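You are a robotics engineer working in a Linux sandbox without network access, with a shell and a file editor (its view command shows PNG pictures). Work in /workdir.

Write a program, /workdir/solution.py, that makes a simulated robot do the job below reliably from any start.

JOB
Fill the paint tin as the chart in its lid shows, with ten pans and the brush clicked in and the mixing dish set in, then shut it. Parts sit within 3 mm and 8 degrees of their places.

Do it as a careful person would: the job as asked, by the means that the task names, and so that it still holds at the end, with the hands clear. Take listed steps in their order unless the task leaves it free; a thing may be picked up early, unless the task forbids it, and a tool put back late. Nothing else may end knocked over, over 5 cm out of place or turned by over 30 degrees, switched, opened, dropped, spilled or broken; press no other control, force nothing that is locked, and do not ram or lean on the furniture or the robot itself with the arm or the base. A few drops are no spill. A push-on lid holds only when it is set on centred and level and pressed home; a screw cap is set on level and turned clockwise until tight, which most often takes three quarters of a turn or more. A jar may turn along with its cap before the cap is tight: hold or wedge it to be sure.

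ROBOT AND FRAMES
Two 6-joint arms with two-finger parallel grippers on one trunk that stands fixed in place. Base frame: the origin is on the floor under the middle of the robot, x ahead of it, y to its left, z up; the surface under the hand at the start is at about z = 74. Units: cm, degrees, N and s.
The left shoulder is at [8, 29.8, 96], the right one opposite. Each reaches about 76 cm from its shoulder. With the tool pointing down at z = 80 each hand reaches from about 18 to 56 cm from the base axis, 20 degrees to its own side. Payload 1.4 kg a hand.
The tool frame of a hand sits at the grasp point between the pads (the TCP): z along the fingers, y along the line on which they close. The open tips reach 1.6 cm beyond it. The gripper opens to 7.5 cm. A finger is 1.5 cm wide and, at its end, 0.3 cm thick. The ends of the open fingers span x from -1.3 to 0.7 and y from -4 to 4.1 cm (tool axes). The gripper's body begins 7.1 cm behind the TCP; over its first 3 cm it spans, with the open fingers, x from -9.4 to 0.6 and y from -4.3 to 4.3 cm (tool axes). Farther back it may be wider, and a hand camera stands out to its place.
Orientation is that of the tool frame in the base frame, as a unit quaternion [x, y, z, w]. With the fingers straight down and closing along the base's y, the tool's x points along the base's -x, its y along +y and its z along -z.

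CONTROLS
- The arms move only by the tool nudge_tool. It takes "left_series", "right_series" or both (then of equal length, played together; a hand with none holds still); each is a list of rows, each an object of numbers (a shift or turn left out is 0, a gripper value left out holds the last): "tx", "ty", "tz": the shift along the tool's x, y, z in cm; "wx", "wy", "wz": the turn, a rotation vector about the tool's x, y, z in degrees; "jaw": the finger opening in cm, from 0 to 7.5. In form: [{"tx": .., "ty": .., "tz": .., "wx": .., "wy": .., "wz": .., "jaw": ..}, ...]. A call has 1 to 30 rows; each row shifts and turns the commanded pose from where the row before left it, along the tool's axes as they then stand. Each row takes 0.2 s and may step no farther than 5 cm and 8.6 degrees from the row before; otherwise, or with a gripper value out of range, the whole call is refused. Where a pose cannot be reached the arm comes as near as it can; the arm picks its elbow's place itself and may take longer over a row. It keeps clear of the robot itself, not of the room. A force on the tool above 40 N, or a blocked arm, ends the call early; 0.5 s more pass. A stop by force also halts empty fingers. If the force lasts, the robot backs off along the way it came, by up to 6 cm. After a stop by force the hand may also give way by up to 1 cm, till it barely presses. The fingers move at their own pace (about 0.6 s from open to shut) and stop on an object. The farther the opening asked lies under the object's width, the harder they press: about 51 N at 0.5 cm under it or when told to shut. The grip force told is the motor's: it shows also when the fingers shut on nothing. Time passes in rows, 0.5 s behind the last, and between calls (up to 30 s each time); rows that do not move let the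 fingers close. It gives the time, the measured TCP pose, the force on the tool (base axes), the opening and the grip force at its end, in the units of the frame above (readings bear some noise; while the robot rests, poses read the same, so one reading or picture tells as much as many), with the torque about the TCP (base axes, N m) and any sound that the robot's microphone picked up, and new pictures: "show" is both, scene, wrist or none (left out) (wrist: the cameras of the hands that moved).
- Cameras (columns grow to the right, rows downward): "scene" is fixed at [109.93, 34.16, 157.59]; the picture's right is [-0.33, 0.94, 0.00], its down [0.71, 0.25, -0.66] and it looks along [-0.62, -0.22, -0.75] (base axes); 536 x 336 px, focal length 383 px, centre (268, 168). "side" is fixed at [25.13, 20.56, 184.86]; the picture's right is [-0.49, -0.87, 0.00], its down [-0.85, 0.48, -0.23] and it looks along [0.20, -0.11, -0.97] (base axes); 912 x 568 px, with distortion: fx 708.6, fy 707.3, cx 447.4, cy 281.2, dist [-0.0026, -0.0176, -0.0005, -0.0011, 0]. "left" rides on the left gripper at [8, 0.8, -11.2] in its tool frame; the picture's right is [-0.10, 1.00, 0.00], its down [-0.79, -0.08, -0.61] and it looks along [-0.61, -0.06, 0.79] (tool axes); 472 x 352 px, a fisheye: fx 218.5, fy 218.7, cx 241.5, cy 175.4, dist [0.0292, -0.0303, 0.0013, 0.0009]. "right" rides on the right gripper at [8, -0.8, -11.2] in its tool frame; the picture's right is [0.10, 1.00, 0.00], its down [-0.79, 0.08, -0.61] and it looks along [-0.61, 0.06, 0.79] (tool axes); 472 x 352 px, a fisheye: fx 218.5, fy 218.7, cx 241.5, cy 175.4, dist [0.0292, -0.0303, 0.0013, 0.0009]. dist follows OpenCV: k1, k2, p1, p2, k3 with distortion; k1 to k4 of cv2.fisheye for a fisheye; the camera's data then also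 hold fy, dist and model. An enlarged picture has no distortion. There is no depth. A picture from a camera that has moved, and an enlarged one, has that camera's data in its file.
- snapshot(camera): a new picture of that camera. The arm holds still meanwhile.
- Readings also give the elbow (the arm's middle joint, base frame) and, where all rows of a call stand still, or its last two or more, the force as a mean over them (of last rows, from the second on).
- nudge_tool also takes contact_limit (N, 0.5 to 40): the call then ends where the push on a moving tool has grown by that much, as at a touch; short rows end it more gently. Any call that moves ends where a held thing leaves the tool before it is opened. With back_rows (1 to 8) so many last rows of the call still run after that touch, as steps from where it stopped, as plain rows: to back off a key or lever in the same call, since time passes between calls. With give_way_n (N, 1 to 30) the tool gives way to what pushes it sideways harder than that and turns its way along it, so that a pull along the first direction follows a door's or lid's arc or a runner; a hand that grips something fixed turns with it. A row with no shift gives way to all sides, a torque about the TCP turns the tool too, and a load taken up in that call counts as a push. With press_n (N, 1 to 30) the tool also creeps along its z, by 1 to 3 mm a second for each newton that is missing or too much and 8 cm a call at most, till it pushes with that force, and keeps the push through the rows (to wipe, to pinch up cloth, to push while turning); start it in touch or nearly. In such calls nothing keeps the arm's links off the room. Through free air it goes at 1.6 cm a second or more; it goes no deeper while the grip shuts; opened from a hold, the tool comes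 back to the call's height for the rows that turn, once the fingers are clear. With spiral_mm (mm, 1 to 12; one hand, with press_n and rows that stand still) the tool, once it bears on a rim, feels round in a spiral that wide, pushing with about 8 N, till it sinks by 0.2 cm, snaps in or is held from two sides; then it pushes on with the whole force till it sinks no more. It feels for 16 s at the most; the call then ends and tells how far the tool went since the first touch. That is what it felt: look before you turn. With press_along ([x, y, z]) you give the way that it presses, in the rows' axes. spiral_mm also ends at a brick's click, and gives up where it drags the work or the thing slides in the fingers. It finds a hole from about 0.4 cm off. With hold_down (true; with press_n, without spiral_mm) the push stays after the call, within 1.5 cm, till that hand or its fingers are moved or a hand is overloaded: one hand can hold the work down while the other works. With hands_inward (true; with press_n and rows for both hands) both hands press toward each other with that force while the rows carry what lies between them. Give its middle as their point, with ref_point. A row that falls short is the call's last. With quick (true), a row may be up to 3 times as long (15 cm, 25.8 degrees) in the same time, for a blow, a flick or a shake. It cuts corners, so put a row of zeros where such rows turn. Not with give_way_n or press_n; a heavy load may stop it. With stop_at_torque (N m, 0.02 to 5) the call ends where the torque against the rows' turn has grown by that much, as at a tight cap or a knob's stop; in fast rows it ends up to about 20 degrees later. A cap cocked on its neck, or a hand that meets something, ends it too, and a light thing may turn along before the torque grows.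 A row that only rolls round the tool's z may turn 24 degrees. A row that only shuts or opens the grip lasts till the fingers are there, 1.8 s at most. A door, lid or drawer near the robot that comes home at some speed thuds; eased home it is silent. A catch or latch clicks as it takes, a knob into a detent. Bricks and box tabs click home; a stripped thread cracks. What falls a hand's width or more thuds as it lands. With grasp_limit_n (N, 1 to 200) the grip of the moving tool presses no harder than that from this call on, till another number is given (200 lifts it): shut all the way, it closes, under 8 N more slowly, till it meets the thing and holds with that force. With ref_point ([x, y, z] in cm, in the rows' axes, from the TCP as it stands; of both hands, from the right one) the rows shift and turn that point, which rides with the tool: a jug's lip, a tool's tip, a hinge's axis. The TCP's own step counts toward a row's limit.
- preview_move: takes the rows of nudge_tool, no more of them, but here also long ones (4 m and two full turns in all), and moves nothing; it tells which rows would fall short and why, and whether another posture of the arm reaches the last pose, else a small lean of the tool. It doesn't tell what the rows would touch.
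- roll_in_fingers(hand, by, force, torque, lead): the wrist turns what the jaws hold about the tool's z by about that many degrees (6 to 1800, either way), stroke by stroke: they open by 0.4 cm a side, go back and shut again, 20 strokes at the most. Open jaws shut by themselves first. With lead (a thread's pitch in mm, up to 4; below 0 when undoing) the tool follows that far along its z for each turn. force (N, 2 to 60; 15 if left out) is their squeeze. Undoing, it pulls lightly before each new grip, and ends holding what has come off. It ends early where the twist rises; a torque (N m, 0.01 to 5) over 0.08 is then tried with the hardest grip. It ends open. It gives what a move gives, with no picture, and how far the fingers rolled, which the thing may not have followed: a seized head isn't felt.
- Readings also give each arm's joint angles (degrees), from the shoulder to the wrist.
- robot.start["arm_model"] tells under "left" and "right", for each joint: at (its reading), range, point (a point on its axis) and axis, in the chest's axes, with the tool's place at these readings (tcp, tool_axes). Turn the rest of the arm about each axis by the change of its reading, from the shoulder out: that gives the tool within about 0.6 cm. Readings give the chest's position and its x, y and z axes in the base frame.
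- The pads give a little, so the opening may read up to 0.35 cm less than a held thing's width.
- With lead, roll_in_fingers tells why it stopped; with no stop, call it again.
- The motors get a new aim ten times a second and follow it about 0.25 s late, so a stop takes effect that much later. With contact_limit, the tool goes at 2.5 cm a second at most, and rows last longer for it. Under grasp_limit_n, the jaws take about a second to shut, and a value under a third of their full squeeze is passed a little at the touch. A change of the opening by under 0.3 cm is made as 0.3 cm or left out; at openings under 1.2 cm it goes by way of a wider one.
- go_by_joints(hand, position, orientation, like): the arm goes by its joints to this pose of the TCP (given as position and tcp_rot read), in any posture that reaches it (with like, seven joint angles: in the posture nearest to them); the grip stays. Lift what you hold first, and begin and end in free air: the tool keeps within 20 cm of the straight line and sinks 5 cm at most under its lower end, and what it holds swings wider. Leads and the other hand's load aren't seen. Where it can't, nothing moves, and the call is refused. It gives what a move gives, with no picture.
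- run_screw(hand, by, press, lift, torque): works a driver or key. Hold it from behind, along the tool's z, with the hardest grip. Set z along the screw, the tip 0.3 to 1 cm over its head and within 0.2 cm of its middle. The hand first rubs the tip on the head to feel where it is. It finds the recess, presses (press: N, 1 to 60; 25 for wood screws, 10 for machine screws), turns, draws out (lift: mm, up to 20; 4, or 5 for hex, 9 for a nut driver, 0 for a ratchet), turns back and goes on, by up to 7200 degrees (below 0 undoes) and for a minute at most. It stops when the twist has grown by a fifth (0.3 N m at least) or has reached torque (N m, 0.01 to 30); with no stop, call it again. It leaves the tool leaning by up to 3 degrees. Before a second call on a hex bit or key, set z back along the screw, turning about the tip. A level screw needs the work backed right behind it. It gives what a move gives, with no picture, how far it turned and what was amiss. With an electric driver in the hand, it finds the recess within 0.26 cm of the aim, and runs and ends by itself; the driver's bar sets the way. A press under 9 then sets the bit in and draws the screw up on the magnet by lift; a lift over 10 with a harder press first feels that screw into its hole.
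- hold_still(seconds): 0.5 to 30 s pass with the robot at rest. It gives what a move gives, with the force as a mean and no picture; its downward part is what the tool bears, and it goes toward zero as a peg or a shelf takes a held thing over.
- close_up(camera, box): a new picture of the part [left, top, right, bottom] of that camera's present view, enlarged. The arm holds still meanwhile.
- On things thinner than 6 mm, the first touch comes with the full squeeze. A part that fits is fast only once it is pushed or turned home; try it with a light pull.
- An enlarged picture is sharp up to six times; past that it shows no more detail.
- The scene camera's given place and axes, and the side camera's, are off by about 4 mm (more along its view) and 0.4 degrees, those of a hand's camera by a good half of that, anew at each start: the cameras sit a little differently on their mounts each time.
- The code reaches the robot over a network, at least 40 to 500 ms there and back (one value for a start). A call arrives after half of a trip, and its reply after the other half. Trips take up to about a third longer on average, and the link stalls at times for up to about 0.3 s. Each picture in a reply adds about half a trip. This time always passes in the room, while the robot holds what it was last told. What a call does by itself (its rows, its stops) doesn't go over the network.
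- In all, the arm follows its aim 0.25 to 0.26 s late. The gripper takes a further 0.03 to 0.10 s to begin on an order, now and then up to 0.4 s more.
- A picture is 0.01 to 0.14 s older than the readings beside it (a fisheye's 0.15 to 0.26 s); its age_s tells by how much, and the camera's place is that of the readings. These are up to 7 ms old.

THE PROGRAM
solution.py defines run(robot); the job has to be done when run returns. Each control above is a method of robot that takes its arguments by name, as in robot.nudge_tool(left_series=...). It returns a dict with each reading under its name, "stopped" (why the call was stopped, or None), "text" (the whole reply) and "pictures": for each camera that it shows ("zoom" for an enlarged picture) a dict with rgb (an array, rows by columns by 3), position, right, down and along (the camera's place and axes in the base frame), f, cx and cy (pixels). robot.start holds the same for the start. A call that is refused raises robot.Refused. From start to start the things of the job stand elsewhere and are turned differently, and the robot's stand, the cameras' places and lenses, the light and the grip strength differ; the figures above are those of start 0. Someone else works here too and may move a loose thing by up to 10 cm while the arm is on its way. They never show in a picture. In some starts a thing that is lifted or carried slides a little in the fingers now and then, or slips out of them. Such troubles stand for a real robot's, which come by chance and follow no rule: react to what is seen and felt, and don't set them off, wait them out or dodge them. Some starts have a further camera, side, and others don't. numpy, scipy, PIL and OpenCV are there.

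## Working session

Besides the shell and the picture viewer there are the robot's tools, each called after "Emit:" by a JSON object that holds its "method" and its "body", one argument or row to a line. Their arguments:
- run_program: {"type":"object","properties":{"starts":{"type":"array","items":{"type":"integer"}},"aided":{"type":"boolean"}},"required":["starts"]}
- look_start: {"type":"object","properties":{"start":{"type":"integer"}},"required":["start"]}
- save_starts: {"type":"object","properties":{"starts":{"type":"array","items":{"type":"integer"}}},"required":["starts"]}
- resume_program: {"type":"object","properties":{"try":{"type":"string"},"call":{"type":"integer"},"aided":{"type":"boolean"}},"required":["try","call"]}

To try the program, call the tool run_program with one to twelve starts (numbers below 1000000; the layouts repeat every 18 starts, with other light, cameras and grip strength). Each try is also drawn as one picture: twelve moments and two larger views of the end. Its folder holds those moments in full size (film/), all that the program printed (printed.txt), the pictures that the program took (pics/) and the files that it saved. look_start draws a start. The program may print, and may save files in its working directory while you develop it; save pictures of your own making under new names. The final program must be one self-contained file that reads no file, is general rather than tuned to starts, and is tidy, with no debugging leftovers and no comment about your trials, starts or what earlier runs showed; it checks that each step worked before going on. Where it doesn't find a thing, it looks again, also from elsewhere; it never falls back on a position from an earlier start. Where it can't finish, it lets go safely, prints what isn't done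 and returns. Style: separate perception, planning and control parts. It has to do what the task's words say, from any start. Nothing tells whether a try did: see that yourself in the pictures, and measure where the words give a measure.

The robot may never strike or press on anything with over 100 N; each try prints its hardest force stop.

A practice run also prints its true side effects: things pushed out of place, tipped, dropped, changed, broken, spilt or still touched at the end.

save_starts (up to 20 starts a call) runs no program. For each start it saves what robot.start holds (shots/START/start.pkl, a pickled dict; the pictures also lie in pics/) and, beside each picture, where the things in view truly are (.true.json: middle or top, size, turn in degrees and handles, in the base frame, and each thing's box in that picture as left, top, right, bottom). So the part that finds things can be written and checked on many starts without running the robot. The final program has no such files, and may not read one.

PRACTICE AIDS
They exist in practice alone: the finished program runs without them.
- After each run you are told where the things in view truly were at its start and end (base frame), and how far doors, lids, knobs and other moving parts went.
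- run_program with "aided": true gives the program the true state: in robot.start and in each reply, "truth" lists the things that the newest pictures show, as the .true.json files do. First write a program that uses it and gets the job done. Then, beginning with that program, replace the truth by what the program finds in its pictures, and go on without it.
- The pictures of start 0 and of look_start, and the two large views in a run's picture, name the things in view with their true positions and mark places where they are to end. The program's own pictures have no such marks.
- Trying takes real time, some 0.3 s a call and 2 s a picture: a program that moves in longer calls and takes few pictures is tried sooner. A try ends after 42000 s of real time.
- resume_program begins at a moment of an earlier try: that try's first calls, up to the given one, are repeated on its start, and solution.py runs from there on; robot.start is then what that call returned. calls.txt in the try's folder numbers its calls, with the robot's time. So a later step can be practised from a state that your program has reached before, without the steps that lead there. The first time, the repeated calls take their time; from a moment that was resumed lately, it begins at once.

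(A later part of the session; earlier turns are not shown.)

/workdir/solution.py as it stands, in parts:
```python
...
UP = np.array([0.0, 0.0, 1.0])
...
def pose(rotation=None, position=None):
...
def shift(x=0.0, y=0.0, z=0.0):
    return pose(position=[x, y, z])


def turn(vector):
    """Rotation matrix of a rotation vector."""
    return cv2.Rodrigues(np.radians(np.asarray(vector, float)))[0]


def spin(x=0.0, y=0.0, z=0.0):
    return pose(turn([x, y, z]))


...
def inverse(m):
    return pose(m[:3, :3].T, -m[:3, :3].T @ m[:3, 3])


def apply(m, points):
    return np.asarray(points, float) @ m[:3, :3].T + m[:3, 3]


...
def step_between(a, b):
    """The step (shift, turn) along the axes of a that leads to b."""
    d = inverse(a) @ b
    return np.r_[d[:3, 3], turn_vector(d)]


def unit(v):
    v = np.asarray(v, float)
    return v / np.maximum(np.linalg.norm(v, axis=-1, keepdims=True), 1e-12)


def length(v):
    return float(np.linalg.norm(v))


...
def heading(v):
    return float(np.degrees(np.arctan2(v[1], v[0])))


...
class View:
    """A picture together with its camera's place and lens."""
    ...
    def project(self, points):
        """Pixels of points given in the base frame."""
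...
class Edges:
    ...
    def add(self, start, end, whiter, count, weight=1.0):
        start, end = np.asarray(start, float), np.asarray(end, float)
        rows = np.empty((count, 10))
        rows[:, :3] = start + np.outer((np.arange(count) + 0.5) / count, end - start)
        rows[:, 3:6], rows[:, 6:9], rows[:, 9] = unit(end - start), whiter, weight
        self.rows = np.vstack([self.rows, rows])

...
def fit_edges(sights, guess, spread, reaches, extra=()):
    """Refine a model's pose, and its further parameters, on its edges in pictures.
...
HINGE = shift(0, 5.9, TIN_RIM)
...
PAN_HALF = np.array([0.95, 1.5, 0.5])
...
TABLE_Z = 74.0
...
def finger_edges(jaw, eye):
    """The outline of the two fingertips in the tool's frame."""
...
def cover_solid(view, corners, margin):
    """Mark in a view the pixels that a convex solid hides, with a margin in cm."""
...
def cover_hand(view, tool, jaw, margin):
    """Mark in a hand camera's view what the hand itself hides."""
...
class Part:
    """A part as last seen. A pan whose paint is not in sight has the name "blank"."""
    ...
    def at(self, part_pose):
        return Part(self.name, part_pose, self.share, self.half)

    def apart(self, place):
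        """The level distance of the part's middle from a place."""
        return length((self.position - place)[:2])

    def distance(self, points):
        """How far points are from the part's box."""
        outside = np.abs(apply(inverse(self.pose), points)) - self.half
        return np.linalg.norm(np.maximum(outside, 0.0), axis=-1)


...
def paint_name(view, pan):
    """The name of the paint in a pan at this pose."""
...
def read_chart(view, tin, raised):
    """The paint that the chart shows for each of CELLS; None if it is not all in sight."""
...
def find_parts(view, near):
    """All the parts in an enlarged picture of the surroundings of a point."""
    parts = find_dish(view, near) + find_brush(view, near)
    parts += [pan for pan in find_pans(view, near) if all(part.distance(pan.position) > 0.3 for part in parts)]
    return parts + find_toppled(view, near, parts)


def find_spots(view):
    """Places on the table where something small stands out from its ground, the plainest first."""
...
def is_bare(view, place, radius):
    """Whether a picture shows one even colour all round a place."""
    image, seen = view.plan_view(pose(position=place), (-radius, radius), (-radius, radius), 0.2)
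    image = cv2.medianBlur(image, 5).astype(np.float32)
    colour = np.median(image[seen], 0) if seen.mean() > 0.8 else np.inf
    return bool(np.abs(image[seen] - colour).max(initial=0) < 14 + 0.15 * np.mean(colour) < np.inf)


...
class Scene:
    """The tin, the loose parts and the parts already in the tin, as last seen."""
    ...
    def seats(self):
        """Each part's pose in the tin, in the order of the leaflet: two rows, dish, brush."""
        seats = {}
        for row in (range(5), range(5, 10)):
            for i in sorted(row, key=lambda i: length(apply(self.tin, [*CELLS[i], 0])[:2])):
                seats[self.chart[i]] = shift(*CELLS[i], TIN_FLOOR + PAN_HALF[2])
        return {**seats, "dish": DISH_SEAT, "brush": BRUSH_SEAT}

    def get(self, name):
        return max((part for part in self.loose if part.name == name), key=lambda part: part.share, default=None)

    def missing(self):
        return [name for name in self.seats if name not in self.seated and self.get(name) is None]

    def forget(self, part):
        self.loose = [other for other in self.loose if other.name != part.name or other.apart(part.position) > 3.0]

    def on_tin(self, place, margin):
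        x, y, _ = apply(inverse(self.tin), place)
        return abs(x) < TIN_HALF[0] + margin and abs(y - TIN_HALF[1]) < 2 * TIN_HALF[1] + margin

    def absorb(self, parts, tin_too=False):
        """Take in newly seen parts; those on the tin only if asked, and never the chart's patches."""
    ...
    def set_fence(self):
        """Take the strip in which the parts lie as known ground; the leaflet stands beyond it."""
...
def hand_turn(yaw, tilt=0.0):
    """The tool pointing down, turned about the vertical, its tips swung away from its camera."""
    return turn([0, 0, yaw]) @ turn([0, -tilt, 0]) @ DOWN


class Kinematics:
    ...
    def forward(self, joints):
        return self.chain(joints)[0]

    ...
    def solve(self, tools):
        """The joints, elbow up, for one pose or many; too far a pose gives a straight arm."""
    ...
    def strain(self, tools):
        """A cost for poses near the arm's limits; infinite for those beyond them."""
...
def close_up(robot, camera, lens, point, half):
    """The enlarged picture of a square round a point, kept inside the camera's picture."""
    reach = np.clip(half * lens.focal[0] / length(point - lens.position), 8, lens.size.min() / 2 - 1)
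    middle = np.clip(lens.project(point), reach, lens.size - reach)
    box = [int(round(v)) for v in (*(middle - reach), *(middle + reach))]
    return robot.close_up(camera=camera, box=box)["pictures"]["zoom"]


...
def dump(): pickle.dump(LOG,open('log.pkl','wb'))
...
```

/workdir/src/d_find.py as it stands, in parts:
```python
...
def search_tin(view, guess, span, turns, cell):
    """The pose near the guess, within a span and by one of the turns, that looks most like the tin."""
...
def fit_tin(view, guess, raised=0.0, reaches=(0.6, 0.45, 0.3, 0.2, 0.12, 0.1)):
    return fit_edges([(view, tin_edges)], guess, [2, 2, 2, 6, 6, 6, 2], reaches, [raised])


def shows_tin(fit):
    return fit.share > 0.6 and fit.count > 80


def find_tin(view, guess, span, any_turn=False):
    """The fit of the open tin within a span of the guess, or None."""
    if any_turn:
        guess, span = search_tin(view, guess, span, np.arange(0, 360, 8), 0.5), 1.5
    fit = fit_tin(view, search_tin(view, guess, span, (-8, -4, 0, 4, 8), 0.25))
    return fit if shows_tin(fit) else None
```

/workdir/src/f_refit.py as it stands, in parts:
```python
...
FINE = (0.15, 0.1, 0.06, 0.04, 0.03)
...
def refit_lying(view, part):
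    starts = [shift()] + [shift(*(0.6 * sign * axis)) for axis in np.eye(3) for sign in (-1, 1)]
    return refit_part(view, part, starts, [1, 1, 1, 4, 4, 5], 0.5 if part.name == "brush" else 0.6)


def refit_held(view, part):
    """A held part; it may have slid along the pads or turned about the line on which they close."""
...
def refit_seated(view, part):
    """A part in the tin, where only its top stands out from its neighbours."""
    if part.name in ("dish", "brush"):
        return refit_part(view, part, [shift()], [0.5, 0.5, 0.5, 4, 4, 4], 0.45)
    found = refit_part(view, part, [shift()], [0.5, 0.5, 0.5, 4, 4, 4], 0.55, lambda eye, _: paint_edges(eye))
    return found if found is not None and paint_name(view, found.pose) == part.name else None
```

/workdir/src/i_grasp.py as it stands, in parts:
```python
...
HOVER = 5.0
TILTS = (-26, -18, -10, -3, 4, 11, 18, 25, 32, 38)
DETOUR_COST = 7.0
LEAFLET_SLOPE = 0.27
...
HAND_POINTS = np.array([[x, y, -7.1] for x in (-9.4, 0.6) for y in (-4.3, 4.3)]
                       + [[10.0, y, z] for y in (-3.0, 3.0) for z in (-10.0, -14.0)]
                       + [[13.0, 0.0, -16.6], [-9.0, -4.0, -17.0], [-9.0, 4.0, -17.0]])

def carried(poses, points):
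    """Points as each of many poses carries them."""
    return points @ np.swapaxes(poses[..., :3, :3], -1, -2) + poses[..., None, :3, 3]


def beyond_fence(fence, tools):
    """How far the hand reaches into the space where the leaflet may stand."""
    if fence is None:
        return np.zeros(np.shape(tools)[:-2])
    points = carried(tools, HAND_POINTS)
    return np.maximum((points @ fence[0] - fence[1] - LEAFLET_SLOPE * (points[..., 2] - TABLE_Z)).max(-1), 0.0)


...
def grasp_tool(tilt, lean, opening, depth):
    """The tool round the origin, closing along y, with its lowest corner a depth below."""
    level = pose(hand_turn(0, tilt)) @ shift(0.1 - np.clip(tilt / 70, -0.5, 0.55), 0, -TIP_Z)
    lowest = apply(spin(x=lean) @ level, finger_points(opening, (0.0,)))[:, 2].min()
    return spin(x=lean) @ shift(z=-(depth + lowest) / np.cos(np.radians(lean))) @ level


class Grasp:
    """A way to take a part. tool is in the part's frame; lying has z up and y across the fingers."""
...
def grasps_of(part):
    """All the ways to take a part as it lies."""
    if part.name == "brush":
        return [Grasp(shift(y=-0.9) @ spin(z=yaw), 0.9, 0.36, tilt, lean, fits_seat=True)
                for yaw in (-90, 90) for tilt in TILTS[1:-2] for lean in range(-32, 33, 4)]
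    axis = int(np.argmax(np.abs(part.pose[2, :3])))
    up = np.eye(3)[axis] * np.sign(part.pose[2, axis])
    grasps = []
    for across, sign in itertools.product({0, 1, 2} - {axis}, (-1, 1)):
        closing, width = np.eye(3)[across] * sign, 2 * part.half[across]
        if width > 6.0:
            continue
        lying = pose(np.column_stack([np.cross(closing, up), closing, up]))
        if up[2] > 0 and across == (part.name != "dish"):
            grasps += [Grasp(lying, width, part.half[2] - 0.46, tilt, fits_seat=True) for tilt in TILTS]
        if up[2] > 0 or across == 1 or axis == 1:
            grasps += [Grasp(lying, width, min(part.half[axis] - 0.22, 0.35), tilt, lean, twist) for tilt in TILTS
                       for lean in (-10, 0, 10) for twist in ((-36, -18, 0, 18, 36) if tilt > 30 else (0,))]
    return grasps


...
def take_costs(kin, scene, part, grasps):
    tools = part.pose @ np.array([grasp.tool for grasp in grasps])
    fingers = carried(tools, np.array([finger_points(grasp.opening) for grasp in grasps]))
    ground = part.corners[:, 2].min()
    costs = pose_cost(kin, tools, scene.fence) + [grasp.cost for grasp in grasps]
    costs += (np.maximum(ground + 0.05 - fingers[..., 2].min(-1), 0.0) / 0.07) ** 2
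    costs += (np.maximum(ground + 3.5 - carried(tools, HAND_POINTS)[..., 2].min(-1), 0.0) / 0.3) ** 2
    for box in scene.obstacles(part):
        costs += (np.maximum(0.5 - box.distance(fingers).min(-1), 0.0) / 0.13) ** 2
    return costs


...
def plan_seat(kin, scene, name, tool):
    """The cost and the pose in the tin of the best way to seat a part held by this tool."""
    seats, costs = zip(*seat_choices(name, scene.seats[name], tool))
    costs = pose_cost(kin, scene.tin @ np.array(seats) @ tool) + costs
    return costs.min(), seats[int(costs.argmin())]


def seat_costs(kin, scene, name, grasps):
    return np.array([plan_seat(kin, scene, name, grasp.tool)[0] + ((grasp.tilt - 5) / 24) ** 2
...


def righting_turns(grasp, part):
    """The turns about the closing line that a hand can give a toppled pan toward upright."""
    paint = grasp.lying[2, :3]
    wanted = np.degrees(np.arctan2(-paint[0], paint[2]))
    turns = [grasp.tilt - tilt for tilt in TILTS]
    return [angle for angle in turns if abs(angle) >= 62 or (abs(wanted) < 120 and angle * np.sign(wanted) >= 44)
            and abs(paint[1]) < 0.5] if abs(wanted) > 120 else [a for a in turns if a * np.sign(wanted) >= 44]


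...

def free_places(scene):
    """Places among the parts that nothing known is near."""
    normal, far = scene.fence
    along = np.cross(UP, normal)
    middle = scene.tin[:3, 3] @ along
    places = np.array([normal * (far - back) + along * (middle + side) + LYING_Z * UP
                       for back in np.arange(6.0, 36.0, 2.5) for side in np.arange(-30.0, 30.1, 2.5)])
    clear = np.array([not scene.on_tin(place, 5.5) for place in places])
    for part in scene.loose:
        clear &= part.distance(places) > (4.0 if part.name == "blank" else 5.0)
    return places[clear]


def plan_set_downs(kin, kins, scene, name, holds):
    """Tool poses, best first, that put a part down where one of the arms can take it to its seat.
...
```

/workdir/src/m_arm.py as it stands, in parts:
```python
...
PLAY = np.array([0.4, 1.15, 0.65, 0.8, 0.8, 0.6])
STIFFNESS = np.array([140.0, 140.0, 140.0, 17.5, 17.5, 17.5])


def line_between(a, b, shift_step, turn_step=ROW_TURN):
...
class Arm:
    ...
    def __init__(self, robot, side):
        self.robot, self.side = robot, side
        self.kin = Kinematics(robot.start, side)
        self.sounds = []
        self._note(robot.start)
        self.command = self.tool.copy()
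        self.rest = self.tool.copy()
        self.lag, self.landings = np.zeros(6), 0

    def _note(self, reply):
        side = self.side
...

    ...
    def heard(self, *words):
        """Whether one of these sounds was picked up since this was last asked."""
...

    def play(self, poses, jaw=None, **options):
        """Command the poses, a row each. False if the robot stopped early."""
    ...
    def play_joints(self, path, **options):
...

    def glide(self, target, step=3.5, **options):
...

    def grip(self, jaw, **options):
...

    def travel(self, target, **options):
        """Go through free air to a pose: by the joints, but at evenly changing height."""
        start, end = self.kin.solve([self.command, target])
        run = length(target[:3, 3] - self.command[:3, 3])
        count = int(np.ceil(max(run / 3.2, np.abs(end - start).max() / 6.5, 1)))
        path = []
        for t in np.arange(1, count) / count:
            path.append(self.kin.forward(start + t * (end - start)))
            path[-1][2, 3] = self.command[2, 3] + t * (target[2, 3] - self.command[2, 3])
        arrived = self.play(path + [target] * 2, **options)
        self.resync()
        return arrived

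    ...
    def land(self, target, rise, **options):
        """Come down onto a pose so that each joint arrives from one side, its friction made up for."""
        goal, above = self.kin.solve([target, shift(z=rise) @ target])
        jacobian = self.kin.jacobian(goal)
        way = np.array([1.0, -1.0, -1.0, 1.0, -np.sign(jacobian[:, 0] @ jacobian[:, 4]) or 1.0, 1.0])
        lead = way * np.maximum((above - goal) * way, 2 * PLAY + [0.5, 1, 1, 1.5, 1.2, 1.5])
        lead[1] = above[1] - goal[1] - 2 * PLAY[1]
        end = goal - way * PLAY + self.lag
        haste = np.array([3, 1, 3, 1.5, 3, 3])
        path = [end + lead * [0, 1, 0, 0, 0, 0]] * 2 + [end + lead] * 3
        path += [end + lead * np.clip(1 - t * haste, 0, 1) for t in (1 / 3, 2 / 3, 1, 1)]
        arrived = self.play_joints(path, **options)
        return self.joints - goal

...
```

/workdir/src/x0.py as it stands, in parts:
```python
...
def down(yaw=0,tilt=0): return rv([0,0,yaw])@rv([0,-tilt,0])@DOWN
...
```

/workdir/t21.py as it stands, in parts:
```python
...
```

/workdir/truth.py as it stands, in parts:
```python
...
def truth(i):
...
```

View /workdir/v/m.png

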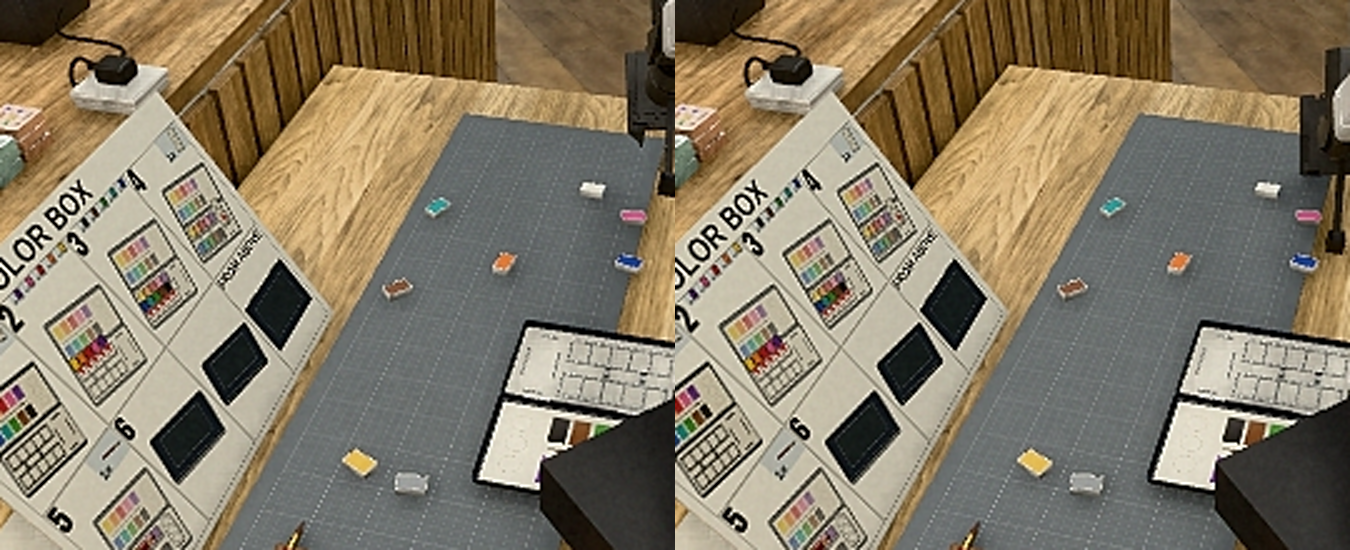

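```bash
cd /workdir
python3 - <<'EOF'
s=open('src/i_grasp.py').read()
s=s.replace('''DETOUR_COST''','''FAR_TILTS = (43, 48, 52)
DETOUR_COST''',1)
s=s.replace('''[[10.0, y, z] for y in (-3.0, 3.0) for z in (-10.0, -14.0)]
                       + [[13.0, 0.0, -16.6],''','''[[10.4, y, -12.0] for y in (-2.5, 2.5)]
                       + [[12.5, 0.0, -16.6],''')
s=s.replace('''        if up[2] > 0 or across == 1 or axis == 1:
            grasps += [Grasp(lying, width, min(part.half[axis] - 0.22, 0.35), tilt, lean, twist) for tilt in TILTS
                       for lean in (-10, 0, 10) for twist in ((-36, -18, 0, 18, 36) if tilt > 30 else (0,))]
''','''        grasps += [Grasp(lying, width, 0.25 if axis == 2 else 0.0, tilt, lean, twist) for tilt in TILTS + FAR_TILTS
                   for lean in (-8, 0, 8) for twist in ((-40, -20, 0, 20, 40) if tilt > 35 else (0,))]
''')
s=s.replace("np.maximum(ground + 3.5 - carried(tools, HAND_POINTS)[..., 2].min(-1), 0.0) / 0.3","np.maximum(ground + 2.5 - carried(tools, HAND_POINTS)[..., 2].min(-1), 0.0) / 0.5")
a=s.index("def righting_turns"); b=s.index("def free_places")
s=s[:a]+'''def righting_tilts(grasp):
    """The tilts at which a toppled pan, taken by this grasp, falls toward upright when set down."""
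    paint = grasp.lying[2, :3]
    if paint[2] < -0.5:
        return [tilt for tilt in TILTS + FAR_TILTS[:2] if abs(tilt - grasp.tilt) >= 70]
    return [tilt for tilt in TILTS if (tilt - grasp.tilt) * paint[0] >= 44]


def plan_grasp(kin, scene, part, direct=True, near=None):
    """The cost of the best grasp of a part, the grasp, and whether it leads straight to the seat.

    Of grasps that are about as good, one turned like the tool pose near is chosen.
    """
    grasps = grasps_of(part)
    if not part.upright:
        grasps = [grasp for grasp in grasps if righting_tilts(grasp)] or grasps
    onward = seat_costs(kin, scene, part.name, grasps) if direct else np.full(len(grasps), np.inf)
    costs = take_costs(kin, scene, part, grasps) + np.minimum(onward, DETOUR_COST)
    if near is not None:
        likeness = np.einsum("ij,nij->n", (inverse(part.pose) @ near)[:3, :3], [g.tool[:3, :3] for g in grasps])
        costs += np.sqrt(np.maximum(3.0 - likeness, 0.0))
    best = int(np.argmin(costs))
    return costs[best], grasps[best], bool(onward[best] < DETOUR_COST)


def set_down_holds(part, grasp):
    """The tool's possible poses, in the frame of the part lying flat, when it puts the part down."""
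    if part.upright or not righting_tilts(grasp):
        return [grasp.tool if part.upright else inverse(grasp.lying) @ grasp.tool]
    across = spin(z=90 * (grasp.width < 2.5))
    return [across @ grasp_tool(tilt, 0, grasp.width, -0.3) for tilt in righting_tilts(grasp)]


'''+s[b:]
open('src/i_grasp.py','w').write(s)

s=open('src/m_arm.py').read()
a=s.index("    def travel(")
s=s[:a]+'''    def travel(self, target, fence=None, **options):
        """Go through free air to a pose: by the joints, at evenly changing height, inside the fence."""
        start, end = self.kin.solve([self.command, target])
        ends = np.array([self.command, target])
        count = int(np.ceil(max(length(ends[1, :3, 3] - ends[0, :3, 3]) / 3.2, np.abs(end - start).max() / 6.5, 1)))
        path = []
        for t in np.arange(1, count) / count:
            tool = self.kin.forward(start + t * (end - start))
            tool[2, 3] = ends[:, 2, 3] @ [1 - t, t]
            if fence is not None:
                excess = beyond_fence(fence, tool) - beyond_fence(fence, ends).max()
                tool[:3, 3] -= fence[0] * np.clip(excess, 0.0, 10.0 * np.sin(np.pi * t))
            path.append(tool)
        arrived = self.play(path + [target] * 2, **options)
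        self.resync()
        return arrived

    def resync(self):
        """Name the commanded pose outright, so that the rows' rounding does not add up."""
        try:
            self._note(self.robot.go_by_joints(
                hand=self.side, position=self.command[:3, 3].tolist(),
                orientation=Rotation.from_matrix(self.command[:3, :3]).as_quat().tolist(),
                like=np.insert(self.kin.solve(self.command), 2, 0.0).tolist()))
        except self.robot.Refused:
            self.command = self.tool.copy()
        self.landings = min(self.landings, 1)

    def land(self, target, rise, **options):
        """Come down onto a pose so that each joint arrives from one side, its friction made up for."""
        goal, above = self.kin.solve([target, shift(z=rise) @ target])
        jacobian = self.kin.jacobian(goal)
        way = np.array([1.0, -1.0, -1.0, 1.0, -np.sign(jacobian[:, 0] @ jacobian[:, 4]) or 1.0, 1.0])
        lead = way * np.maximum((above - goal) * way, 2 * PLAY + [0.5, 1, 1, 1.5, 1.2, 1.5])
        lead[1] = np.degrees(rise / -np.degrees(jacobian[2, 1])) * -1 - 2 * PLAY[1]
        if goal[2] < 50.0:
            lead[2] = -2 * PLAY[2] - 1.0
        end = goal - way * PLAY + self.lag
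        haste = np.array([3, 1, 3, 1.5, 3, 3])
        path = [end + lead * [0, 1, 0, 0, 0, 0]] * 2 + [end + lead] * 3
        path += [end + lead * np.clip(1 - t * haste, 0, 1) for t in (1 / 3, 2 / 3, 1, 1)]
        arrived = self.play_joints(path, **options)
        miss = self.joints - goal
        if arrived and np.abs(miss).max() < 2.5:
            self.landings += 1
            self.lag = np.clip(self.lag - miss / min(self.landings, 5), -2.0, 2.0)
        return arrived

    def swung(self, joints, drop):
        """The joints after the shoulder alone has lowered the tool by so much."""
        joints = np.array(joints)
        joints[1] += drop / -self.kin.jacobian(joints)[2, 1]
        return joints

    def sink(self, drop, pace=0.5):
        """Lower the tool, or raise it, by the shoulder alone, while friction holds the other joints."""
        end = self.swung(self.joints, drop) + self.lag + SHOULDER * PLAY * np.sign(drop)
        run = SHOULDER * (self.kin.solve(self.command) - end)
        return self.play_joints([end + run * t for t in np.linspace(1, 0, int(abs(drop) / pace) + 3)[1:]] + [end])

    def feel_down(self, most):
        """Lower the tool until it rests on something."""
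        top = self.tool[2, 3]
        while top - self.tool[2, 3] < most:
            height = self.tool[2, 3]
            if not self.sink(1.0) or height - self.tool[2, 3] < 0.35:
                return True
        return False

    def press(self, direction, point, forces):
        """Push with a point that is in touch, a row for each force, bending each joint by its share."""
        joints = self.joints
        give = np.degrees(self.kin.jacobian(joints, point).T @ direction) / STIFFNESS
        return self.play_joints([joints + self.lag + SHOULDER * PLAY + give * force for force in forces])

    def relax(self):
        """Stop pushing, without moving."""
        return self.play_joints([self.joints + self.lag] * 2)

    def rise(self, height):
        """Lift the tool straight up from where it is."""
        start = self.kin.forward(self.joints + self.lag)
        path = self.kin.solve([shift(z=z) @ start for z in np.linspace(0, height, int(height / 1.3) + 2)[1:]])
        if not self.play_joints(list(path - SHOULDER * PLAY)):
            self.glide(shift(z=height) @ self.tool)
            self.resync()

    def follow(self, poses, **options):
        """Go along a smooth path, each joint aimed ahead by as much as friction holds it back."""
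        path = self.kin.solve([self.tool] + list(poses))
        ahead = PLAY * np.tanh(np.gradient(path, axis=0) / 0.15)
        return self.play_joints((path + ahead + self.lag)[1:], **options)
'''
s=s.replace("lead[1] = np.degrees(rise / -np.degrees(jacobian[2, 1])) * -1 - 2 * PLAY[1]\n        if goal[2] < 50.0:\n            lead[2] = -2 * PLAY[2] - 1.0\n","lead[1] = rise / jacobian[2, 1] - 2 * PLAY[1]\n")
s=s.replace('''        goal, above = self.kin.solve([target, shift(z=rise) @ target])
        jacobian = self.kin.jacobian(goal)''','''        goal = self.kin.solve(target)
        jacobian = self.kin.jacobian(goal)''')
s=s.replace("lead = way * np.maximum((above - goal) * way, 2 * PLAY + [0.5, 1, 1, 1.5, 1.2, 1.5])","lead = way * (2 * PLAY + [0.5, 1, 1, 1.5, 1.2, 1.5])")
s=s.replace('''17.5, 17.5])
''','''17.5, 17.5])
SHOULDER = np.eye(6)[1]
''',1)
s=s.replace("        self.rest = self.tool.copy()\n","")
open('src/m_arm.py','w').write(s)
EOF
cat > src/n_hand.py <<'EOF'
# =============================================================================
# Control: an arm with its camera and fingers
# =============================================================================


class Hand(Arm):
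    """An arm that also takes pictures, each placed where the arm's readings put its camera."""

    def __init__(self, robot, side):
        super().__init__(robot, side)
        self.lens = View(robot.start["pictures"][side])
        self.given_mount = self.mount = inverse(self.tool) @ self.lens.pose
        self.outward = 1.0 if side == "left" else -1.0
        self.partner, self.parked = None, False

    def station(self, azimuth, radius, height, tilt):
        """A pose in the air in front of the shoulder; the azimuth counts away from the other arm."""
        azimuth *= self.outward
        place = self.kin.shoulder + radius * turn([0, 0, azimuth])[:, 0]
        return pose(hand_turn(azimuth, tilt), [*place[:2], height])

    def park(self, fence=None):
        if not self.parked:
            self.travel(self.station(38, 24, 100, 0), fence)
            self.parked = True

    def go(self, target, fence=None, **options):
        """Travel to a pose, once the other arm is out of the way."""
        self.partner.park(fence)
        self.parked = False
        return self.travel(target, fence, **options)

    def _view(self, picture):
        view = View(picture)
        self.tool = view.pose @ inverse(self.given_mount)
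        view.pose = self.tool @ self.mount
        cover_hand(view, self.tool, self.jaw, 0.12)
        dbg('view', view)
        return view

    def look(self):
        return self._view(self.robot.snapshot(camera=self.side)["pictures"][self.side])

    def zoom(self, point, half):
        """An enlarged picture of what lies within half (cm) of a point."""
        lens = self.lens
        lens.pose = self.tool @ self.mount
        reach = np.clip(half * lens.focal[0] / length(point - lens.position), 8, lens.size.min() / 2 - 1)
        middle = np.clip(lens.project(point), reach, lens.size - reach)
        box = [int(round(v)) for v in (*(middle - reach), *(middle + reach))]
        return self._view(self.robot.close_up(camera=self.side, box=box)["pictures"]["zoom"])

    def calibrate(self):
        """Find the camera's place on the hand from a picture of the fingers."""
        for azimuth, height in ((15, 96), (0, 90), (30, 92), (-15, 94)):
            self.go(self.station(azimuth, 26, height, 0), jaw=3.4)
            self.play([self.command] * 2, show="wrist")
            self.given_mount = self.mount = inverse(self.tool) @ View(self.reply["pictures"][self.side]).pose
            view = self.zoom(apply(self.tool, [0, 0, 0.5]), 3.6)
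            fit = fit_fingers(view, self.tool, self.jaw)
            dbg('fingers', fit.share, step_between(self.tool, fit.pose)[:3])
            if fit.share > 0.68:
                self.mount = inverse(fit.pose) @ view.pose
                return


def make_hands(robot):
    left, right = Hand(robot, "left"), Hand(robot, "right")
    left.partner, right.partner = right, left
    right.park()
    for hand in (right, left):
        hand.calibrate()
    return left, right
EOF
cat >> src/f_refit.py <<'EOF'


def fit_fingers(view, tool, jaw):
    """Where the fingers are in a hand camera's picture, as a pose of the tool."""
    view.cover[:] = 0
    sights = [(view, lambda eye, _: finger_edges(jaw, eye))]
    starts = [shift()] + [shift(x, y) for x in (-0.4, 0.0, 0.4) for y in (-0.35, 0.0, 0.35)]
    return max((fit_edges(sights, tool @ start, [0.3, 0.3, 0.3, 0.01, 0.01, 0.01], (0.35, 0.25) + FINE[:-1])
                for start in starts), key=lambda fit: fit.share)
EOF
python3 - <<'EOF'
s=open('/workdir/src/d_find.py').read()
a=s.index("def find_tin")
s=s[:a]+'''def find_tin(view, guess, span, any_turn=False):
    """The fit of the open tin within a span of the guess, or None."""
    guesses = [guess]
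    if any_turn:
        guess, span = search_tin(view, guess, span, np.arange(0, 360, 8), 0.5), 1.5
        guesses = [guess, guess @ HINGE @ spin(z=180) @ inverse(HINGE)]
    fit = max((fit_tin(view, search_tin(view, g, span, (-8, -4, 0, 4, 8), 0.25)) for g in guesses),
              key=lambda fit: fit.share)
    return fit if shows_tin(fit) else None


def track_tin(view, guess, raised):
    """The fit of the open tin, searched the more widely the less it is where it was; or None."""
    fits = [fit_tin(view, guess, raised, (0.25, 0.2, 0.12, 0.1))]
    for search in (lambda: fit_tin(view, guess, raised), lambda: find_tin(view, guess, 3.5),
                   lambda: find_tin(view, guess, 13.0, any_turn=True)):
        if fits[-1] is not None and fits[-1].share > 0.82 and shows_tin(fits[-1]):
            break
        fits.append(search())
    return max((fit for fit in fits if fit is not None and shows_tin(fit)), key=lambda fit: fit.share, default=None)
'''
open('/workdir/src/d_find.py','w').write(s)
EOF
cat > src/p_survey.py <<'EOF'
# =============================================================================
# Control: looking for things
# =============================================================================

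# Hand (0 left, 1 right), azimuth and tilt of the poses from which the table is surveyed.
STATIONS = [(0, 10, 17), (0, -25, 17), (1, -25, 17), (1, 10, 17), (0, 45, 17), (0, 80, 17), (0, 75, -8),
            (0, 25, -8), (0, -25, -8), (1, -55, 17), (1, -25, -8), (1, 25, -8)]


def visit_stations(hands, scene):
    """Go to each station in turn, and give the hand that is there."""
    for index, azimuth, tilt in STATIONS:
        hand = hands[index]
        hand.go(hand.station(azimuth, 34 if tilt > 0 else 27, 103, tilt), scene.fence, jaw=7.5)
        yield hand


def survey_tin(hands, scene):
    """Find the open tin and read its chart."""
    for hand in visit_stations(hands, scene):
        view = hand.look()
        ahead = view.position + 17.0 * unit(view.pose[:3, 2] * [1, 1, 0])
        rough = search_tin(view, shift(*(ahead[:2] - [0, 5.9]), TABLE_Z + 0.8), 24.0, np.arange(0, 360, 8), 0.5)
        view = hand.zoom(apply(rough, [0, 5.9, 0]), 15.0)
        fit = find_tin(view, rough, 2.5, any_turn=True)
        dbg('tin', fit and (fit.share, fit.count, fit.pose[:3, 3]))
        if fit is not None and fit.share > 0.7:
            scene.tin, scene.raised = fit.pose, fit.extra[0]
            scene.chart = scene.chart or read_chart(view, scene.tin, scene.raised)
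            if scene.chart:
                return True
    return False


def see_tin(hand, scene, held=None):
    """Measure the tin anew from where the hand is. False if it is not in sight."""
    view = hand.look()
    if held is not None:
        cover_solid(view, apply(hand.tool, held.corners), 0.15)
    fit = track_tin(view, scene.tin, scene.raised)
    dbg('see tin', fit and (fit.share, fit.count, step_between(scene.tin, fit.pose), fit.extra))
    if fit is not None:
        scene.tin, scene.raised = fit.pose, fit.extra[0]
    return fit is not None


def examine(hand, scene, done, least, wanted, tin_too=False):
    """Look closely at the spots in view, the plainest first, until done() holds."""
    checked = []
    for place, strength in find_spots(hand.look()):
        if done() or strength < least or len(checked) >= 14:
            break
        if (wanted(place) and (tin_too or not scene.on_tin(place, 1.0))
                and all(length(place - other) > 3.5 for other in checked)):
            checked.append(place)
            parts = find_parts(hand.zoom(place, 7.5), place)
            dbg('spot', place, strength, [(part.name, part.share) for part in parts])
            scene.absorb(parts, tin_too)
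    return checked


def survey_parts(hands, scene, done):
    """Search the table from all stations, more finely each round, until done() holds."""
    checked = []

    def wanted(place):
        in_reach = min(length((place - hand.kin.shoulder)[:2]) for hand in hands) < 73.0 and place[0] > 5.0
        return (in_reach and length((place - hand.tool[:3, 3])[:2]) < 42.0
                and all(part.distance(place) > 2.0 for part in scene.loose if part.name != "blank")
                and sum(length(place - other) < 2.5 for other in checked) < tries)

    for least, tries, stations in ((5.0, 1, 5), (2.3, 2, None), (1.6, 3, None)):
        for hand in itertools.islice(visit_stations(hands, scene), stations):
            checked += examine(hand, scene, done, least, wanted)
            if done():
                return True
        if tries > 1 and any(part.name == "blank" and abs(part.pose[2, 2]) < 0.6 for part in scene.loose):
            break
    return False


def look_out(hand, place):
    """A pose from which the hand's camera overlooks the surroundings of a place."""
    offset = (place - hand.kin.shoulder)[:2]
    azimuth = heading(offset) * hand.outward
    radius = np.clip(length(offset) - 6.0, 22.0, 48.0)
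    return hand.station(azimuth, radius, 93.0, np.interp(radius, (22.0, 48.0), (-5.0, 20.0)))


def search_near(hand, scene, name, place):
    """Look for a part round the place where it was lost, also on the tin."""
    for side in (0.0, 12.0, -12.0):
        hand.go(look_out(hand, place + side * unit(np.cross(UP, place - hand.kin.shoulder))), scene.fence, jaw=7.5)
        if length((place - scene.tin[:3, 3])[:2]) < 28.0:
            see_tin(hand, scene)
        for tin_too in (False, True):
            examine(hand, scene, lambda: scene.get(name) is not None, 2.0,
                    lambda spot: length((spot - place)[:2]) < 16.0 and scene.on_tin(spot, 1.0) == tin_too, tin_too)
        if scene.get(name) is not None:
            return True
    return False
EOF
cat > src/q_parts.py <<'EOF'
# =============================================================================
# Control: taking a part, seating it, putting it down
# =============================================================================

RIB_HEIGHT = 0.35


def hover_over(hand, scene, part, direct):
    """Look at a part from above its best grasp. Gives the part, the grasp and whether it is direct."""
    _, grasp, _ = plan_grasp(hand.kin, scene, within_reach(hand.kin, scene, part), direct)
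    for _ in range(4):
        above = shift(z=HOVER) @ within_reach(hand.kin, scene, part).pose @ grasp.tool
        hand.go(above, scene.fence, jaw=grasp.opening)
        view = hand.zoom(part.position, 4.0 + part.half[1])
        seen = [other for other in find_parts(view, part.position) if other.apart(part.position) < 9.0]
        same = [other for other in seen if other.name == part.name
                or (part.name == "blank" or other.name == "blank" and not part.upright)
                and other.apart(part.position) < 2.5]
        found = min(same, key=lambda other: other.apart(part.position), default=None) or refit_lying(view, part)
        dbg('hover', part.name, [(p.name, p.share) for p in seen], found and step_between(part.pose, found.pose))
        scene.forget(part)
        scene.absorb(seen)
        if found is None or not same and part.half is PAN_HALF and paint_name(view, found.pose) != part.name:
            return None
        part = found
        scene.forget(part)
        scene.loose.append(part)
        if scene.on_tin(part.position, 4.0):
            see_tin(hand, scene)
        cost, grasp, onward = plan_grasp(hand.kin, scene, part, direct, near=hand.tool)
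        dbg('plan', cost, grasp.tilt, grasp.lean, grasp.width, onward)
        gap = step_between(hand.tool, shift(z=HOVER) @ part.pose @ grasp.tool)
        if np.isfinite(cost) and length(gap[:3]) < 4.0 and length(gap[3:]) < 16.0:
            return part, grasp, onward
    return None


def take(hand, scene, part, grasp):
    """Close the fingers on a part and lift it. Gives the part in the tool's frame, or None."""
    hand.land(shift(z=1.2) @ part.pose @ grasp.tool, 1.5, jaw=grasp.opening)
    for looks in range(5):
        part = refit_lying(hand.zoom(part.position, 1.8 + part.half[1]), part)
        dbg('take', part and (part.share, grasp.miss(part, hand.tool), step_between(part.pose @ grasp.tool, hand.tool)))
        if part is None or not np.isfinite(hand.kin.strain(shift(z=0.5) @ part.pose @ grasp.tool)) and looks > 2:
            hand.rise(HOVER)
            return None
        if looks == 4 or grasp.miss(part, hand.tool) < 1.1 + 0.2 * looks:
            break
        for landings in range(8):
            hand.land(part.pose @ grasp.tool, 1.8)
            if grasp.miss(part, hand.tool) < 0.8 + 0.08 * landings:
                break
    held = part.at(inverse(hand.tool) @ part.pose)
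    held.pose[1, 3] = 0.0
    hand.grip(0.0)
    dbg('gripped', hand.jaw)
    if not grasp.width - 0.45 < hand.jaw < grasp.opening - 0.4:
        hand.grip(grasp.opening)
        hand.rise(HOVER)
        return None
    hand.sink(-1.0)
    hand.rise(HOVER - 1.0)
    return held


def holding(hand):
    return hand.jaw > 0.5


def see_held(hand, held):
    """The held part as it now sits in the fingers; None if it is not to be made out."""
    place = apply(hand.tool, held.position)
    view = hand.zoom(place, 1.2 + held.half[1])
    part = refit_held(view, held.at(hand.tool @ held.pose))
    dbg('held', part and (part.share, step_between(hand.tool @ held.pose, part.pose)))
    return part and part.at(inverse(hand.tool) @ part.pose)


def seat_error(scene, seat, held, tool):
    """How far a held part is from its seat, along the tin's axes; the worse of its two ends."""
    ends = np.array([[0, 1, 0], [0, -1, 0]]) * min(held.half[1], 2.0)
    errors = apply(inverse(scene.tin) @ tool @ held.pose, ends) - apply(seat, ends)
    if held.name == "brush":
        errors *= [0.4, 0.6, 1.0]
    return np.abs(errors[:, :2]).max(), errors[:, 2].mean()


def line_up(hand, scene, seat, held, tolerance):
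    """Hover so that lowering the shoulder alone brings the held part onto its seat."""
    entry = shift(z=RIB_HEIGHT) @ seat

    def miss():
        joints = hand.joints
        for _ in range(2):
            joints = hand.swung(joints, seat_error(scene, entry, held, hand.kin.forward(joints))[1])
        return seat_error(scene, entry, held, hand.kin.forward(joints))[0]

    for landings in range(24):
        goal = hand.kin.solve(scene.tin @ entry @ inverse(held.pose))
        hand.land(hand.kin.forward(hand.swung(goal, -1.6 if landings == 0 else -1.2)), 1.2)
        allowed = tolerance + 0.004 * landings
        dbg('line up', miss())
        if not holding(hand):
            return None
        if landings == 0 or miss() < allowed:
            held = see_held(hand, held)
            if held is None or not see_tin(hand, scene, held):
                return None
            if miss() < allowed + 0.015:
                break
    return held


def press_home(hand, scene, point, most):
    """Push into the tin ever harder, until a click is heard."""
    for force in range(6, most + 1, 6):
        if hand.heard("snap", "click"):
            return True
        if not hand.press(-scene.tin[:3, 2], apply(hand.tool, point), [force - 4, force - 2, force, force]):
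            break
        dbg('press', force, hand.force, hand.sounds)
    return hand.heard("snap", "click")


def let_go(hand, room):
    hand.relax()
    hand.grip(min(hand.jaw + room, 7.5))
    hand.sink(-1.2)
    hand.rise(HOVER - 1.2)


def seat_part(hand, scene, held):
    """Bring a held part into its seat and let go. Gives whether it clicked; None if it is not in."""
    for attempt in range(8):
        cost, seat = plan_seat(hand.kin, scene, held.name, inverse(held.pose))
        if not np.isfinite(cost):
            return None
        above = shift(z=HOVER - 1.0) @ scene.tin @ seat @ inverse(held.pose)
        if length(above[:3, 3] - hand.tool[:3, 3]) > 3.5 or attempt == 0:
            hand.go(above, scene.fence)
            if not holding(hand) or not see_tin(hand, scene, held):
                return None
            if length((scene.tin @ seat @ inverse(held.pose) - above)[:2, 3]) > 3.5:
                continue
        lined = line_up(hand, scene, seat, held, 0.05)
        if lined is None:
            return None
        held = lined
        hand.heard()
        hand.sink(seat_error(scene, seat, held, hand.tool)[1] + 0.3)
        see_tin(hand, scene, held)
        aside, height = seat_error(scene, seat, held, hand.tool)
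        dbg('sunk', aside, height, hand.force, hand.sounds)
        if aside < 0.16 and height < 0.3 or aside < 0.1:
            clicked = press_home(hand, scene, held.position, 6 if held.name == "dish" else 24)
            let_go(hand, 0.7)
            return clicked
        hand.relax()
        hand.sink(-2.0)
    return None


def see_seated(hand, scene, name):
    """How high a part stands over its seat; None if it is not there."""
    if not see_tin(hand, scene):
        return None
    seat = scene.tin @ scene.seats[name]
    part = refit_seated(hand.zoom(seat[:3, 3], 1.8 + Part(name, seat).half[1]), Part(name, seat))
    error = None if part is None else step_between(seat, part.pose)
    dbg('seated', name, part and (part.share, error))
    if part is None or np.abs(error[:2]).max() > 0.28 or abs(error[5]) > 5.0:
        return None
    return error[2]


def set_down(hand, scene, held, holds):
    """Put a held part down on a bare place from where it can be taken better."""
    kins = [hand.kin, hand.partner.kin]
    for lie, hold in plan_set_downs(hand.kin, kins, scene, held.name, holds):
        hand.go(shift(z=HOVER) @ lie @ hold, scene.fence)
        if not holding(hand):
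            return
        view = hand.look()
        cover_solid(view, apply(hand.tool, held.corners), 0.4)
        if is_bare(view, lie[:3, 3], 1.3 + held.half[1]):
            break
    hand.land(shift(z=-3.0) @ hand.command, 1.2)
    hand.feel_down(5.0)
    place = hand.tool @ inverse(hold)
    dbg('set down', place[:3, 3], hand.force)
    let_go(hand, 1.6)
    scene.loose.append(held.at(place))


def place_part(hands, scene, name):
    """One attempt to bring a part to its seat, or nearer to it."""
    part = scene.get(name)
    hand = min(hands, key=lambda hand: plan_grasp(hand.kin, scene, within_reach(hand.kin, scene, part))[0])
    plan = hover_over(hand, scene, part, True)
    if plan is None:
        search_near(hand, scene, name, part.position)
        return
    part, grasp, direct = plan
    held = take(hand, scene, part, grasp)
    if held is None:
        return
    scene.forget(part)
    clicked = seat_part(hand, scene, held) if direct else None
    if clicked is not None:
        if see_seated(hand, scene, name) is not None:
            scene.seated.add(name)
            dbg('DONE', name, clicked)
            return
    elif holding(hand):
        hand.rise(2.0)
        set_down(hand, scene, held, set_down_holds(part, grasp))
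    if scene.get(name) is None:
        search_near(hand, scene, name, hand.tool[:3, 3])
EOF
cat >> src/i_grasp.py <<'EOF'


def within_reach(kin, scene, part):
    """The part; or, if it seems to lie just beyond reach, the part drawn a little nearer."""
    if part.apart(kin.shoulder) < 60.0 or np.isfinite(plan_grasp(kin, scene, part, False)[0]):
        return part
    return part.at(pose(position=3.0 * unit((kin.shoulder - part.position) * [1, 1, 0])) @ part.pose)
EOF
cat > src/w_run.py <<'EOF'
# =============================================================================
# The job
# =============================================================================


def run(robot):
    hands, scene = make_hands(robot), Scene()
    if not survey_tin(hands, scene):
        print("Not done: the tin was not found.")
        return
    dbg('chart', scene.chart)
    survey_parts(hands, scene, lambda: not scene.missing())
    scene.set_fence()
    dbg('MISSING', scene.missing(), scene.fence)
    for name in scene.seats:
        for _ in range(6):
            if name not in scene.seated and scene.get(name) is not None:
                dbg('PART', name)
                place_part(hands, scene, name)
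    for hand in hands:
        hand.park(scene.fence)
EOF
cat > src/x2.py <<'EOF'
import pickle,sys,traceback
np.set_printoptions(precision=2, suppress=True, linewidth=250, legacy='1.25')
LOG=[]; CLOCK=[0]
def _f(a):
    if isinstance(a,(float,np.floating)): return '%.2f'%a
    if isinstance(a,(list,tuple)): return '('+' '.join(_f(x) for x in a)+')'
    return str(a)
def dbg(tag,*a):
    if tag=='view':
        v=a[0]; LOG.append(dict(view={k:b for k,b in v.__dict__.items() if k not in('rgb','whiteness','cover')},png=cv2.imencode('.jpg',v.rgb,[1,97,cv2.IMWRITE_JPEG_SAMPLING_FACTOR,cv2.IMWRITE_JPEG_SAMPLING_FACTOR_444])[1],cover=cv2.imencode('.png',v.cover)[1],notes=[])); return
    if tag=='data':
        LOG[-1].update(a[0]); return
    line=tag+' '+' '.join(_f(x) for x in a); print('%d|%d|%d'%(CLOCK[0],CALLS[0],len(LOG)-1),line)
    if LOG: LOG[-1]['notes'].append(line)
CALLS=[0]
class _Spy:
    def __init__(s,r): s.r=r; s.start=r.start; s.Refused=r.Refused; s.truth={}
    def __getattr__(s,n):
        def f(**k):
            r=getattr(s.r,n)(**k); CALLS[0]+=1; CLOCK[0]=r.get('clock',CLOCK[0])
            for t in r.get('truth',[]): s.truth[t['name']]=t
            if r.get('stopped') or 'out of reach' in r.get('text',''): dbg('STOP',n,r.get('stopped'),[l for l in r['text'].splitlines() if 'reach' in l])
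            for l in r.get('text','').splitlines():
                if l.startswith('heard') and 'snap' not in l: dbg(l)
            return r
        return f
_run=run
def run(robot):
    global SPY
    SPY=_Spy(robot)
    try: _run(SPY)
    finally: pickle.dump(LOG,open('log.pkl','wb'))
EOF
cat > build.py <<'EOF'
import glob,sys,re
s=''.join(open(f).read().rstrip('\n')+'\n\n\n' for f in sorted(glob.glob('/workdir/src/[a-w]_*.py')))
if len(sys.argv)==1: s=''.join(l for l in s.splitlines(True) if not l.lstrip().startswith('dbg('))
for f in sys.argv[1:]: s+=open(f).read()+'\n'
compile(s,'solution.py','exec')
open('/workdir/solution.py','w').write(s.rstrip('\n')+'\n')
EOF
python3 t21.py; python3 build.py src/x2.py; python3 -m pyflakes solution.py 2>&1 | head
```

```text
 0 fence -5 70.3 | orange:rS8/t32l0>0 brown:lS11/t43l8>0 dish:lS10/t38l8>0 9 2
 1 fence 45 68.9 | 12 1
 2 fence -5 70.3 | green:lS9/t43l0>0 11 1
 3 fence -1 65.4 | red:lS8/t25l0>0 orange:rD5/t38l0 brown:rS8/t32l0>0 teal:rS8/t25l0>0 brush:lD6/t-18l16 7 2
 4 fence -3 69.5 | orange:rS7/t4l0>2 brown:rS8/t25l0>0 teal:rS9/t43l0>0 dish:lS10/t43l0>0 8 2
 5 fence -1 64.9 | teal:rS8/t32l0>0 11 1
 6 fence 2 67.9 | orange:rS9/t38l0>0 11 1
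 7 fence 4 73.1 | red:lS9/t43l0>0 purple:lS8/t25l0>0 10 2
 8 fence 3 78.3 | orange:rS12/t48l0>1 brown:rS8/t32l0>2 dish:lS11/t43l0>0 brush:lD9/t18l-24 8 2
 9 fence 3 71.1 | blue:lD5/t38l0 teal:rS7/t18l0>3 brown:rS8/t25l0>1 9 1
10 fence -2 64.6 | brush:lD4/t-10l16 11 1
11 fence 2 71.9 | yellow:lS9/t43l0>0 orange:rS10/t38l8>0 black:lS9/t38l0>0 9 2
12 fence 5 69.0 | orange:rS8/t25l0>0 brown:rS9/t43l0>1 10 1
13 fence 1 71.7 | orange:rS8/t32l0>1 teal:lS10/t43l-8>0 dish:lS10/t38l0>0 9 2
14 fence -0 68.5 | orange:rS9/t38l0>1 brown:rS9/t32l0>1 teal:rS8/t32l0>1 blue:rS7/t4l0>1 dish:lS9/t32l8>0 7 2
15 fence 5 70.1 | orange:rS7/t18l0>1 brown:lS10/t43l8>0 teal:rS9/t43l0>1 9 2
16 fence -6 62.5 | orange:rS8/t25l0>0 11 1
17 fence 2 71.7 | orange:rS7/t4l0>1 brown:rS10/t43l0>1 teal:rS8/t32l0>1 9 2
python3.13: No module named pyflakes
```

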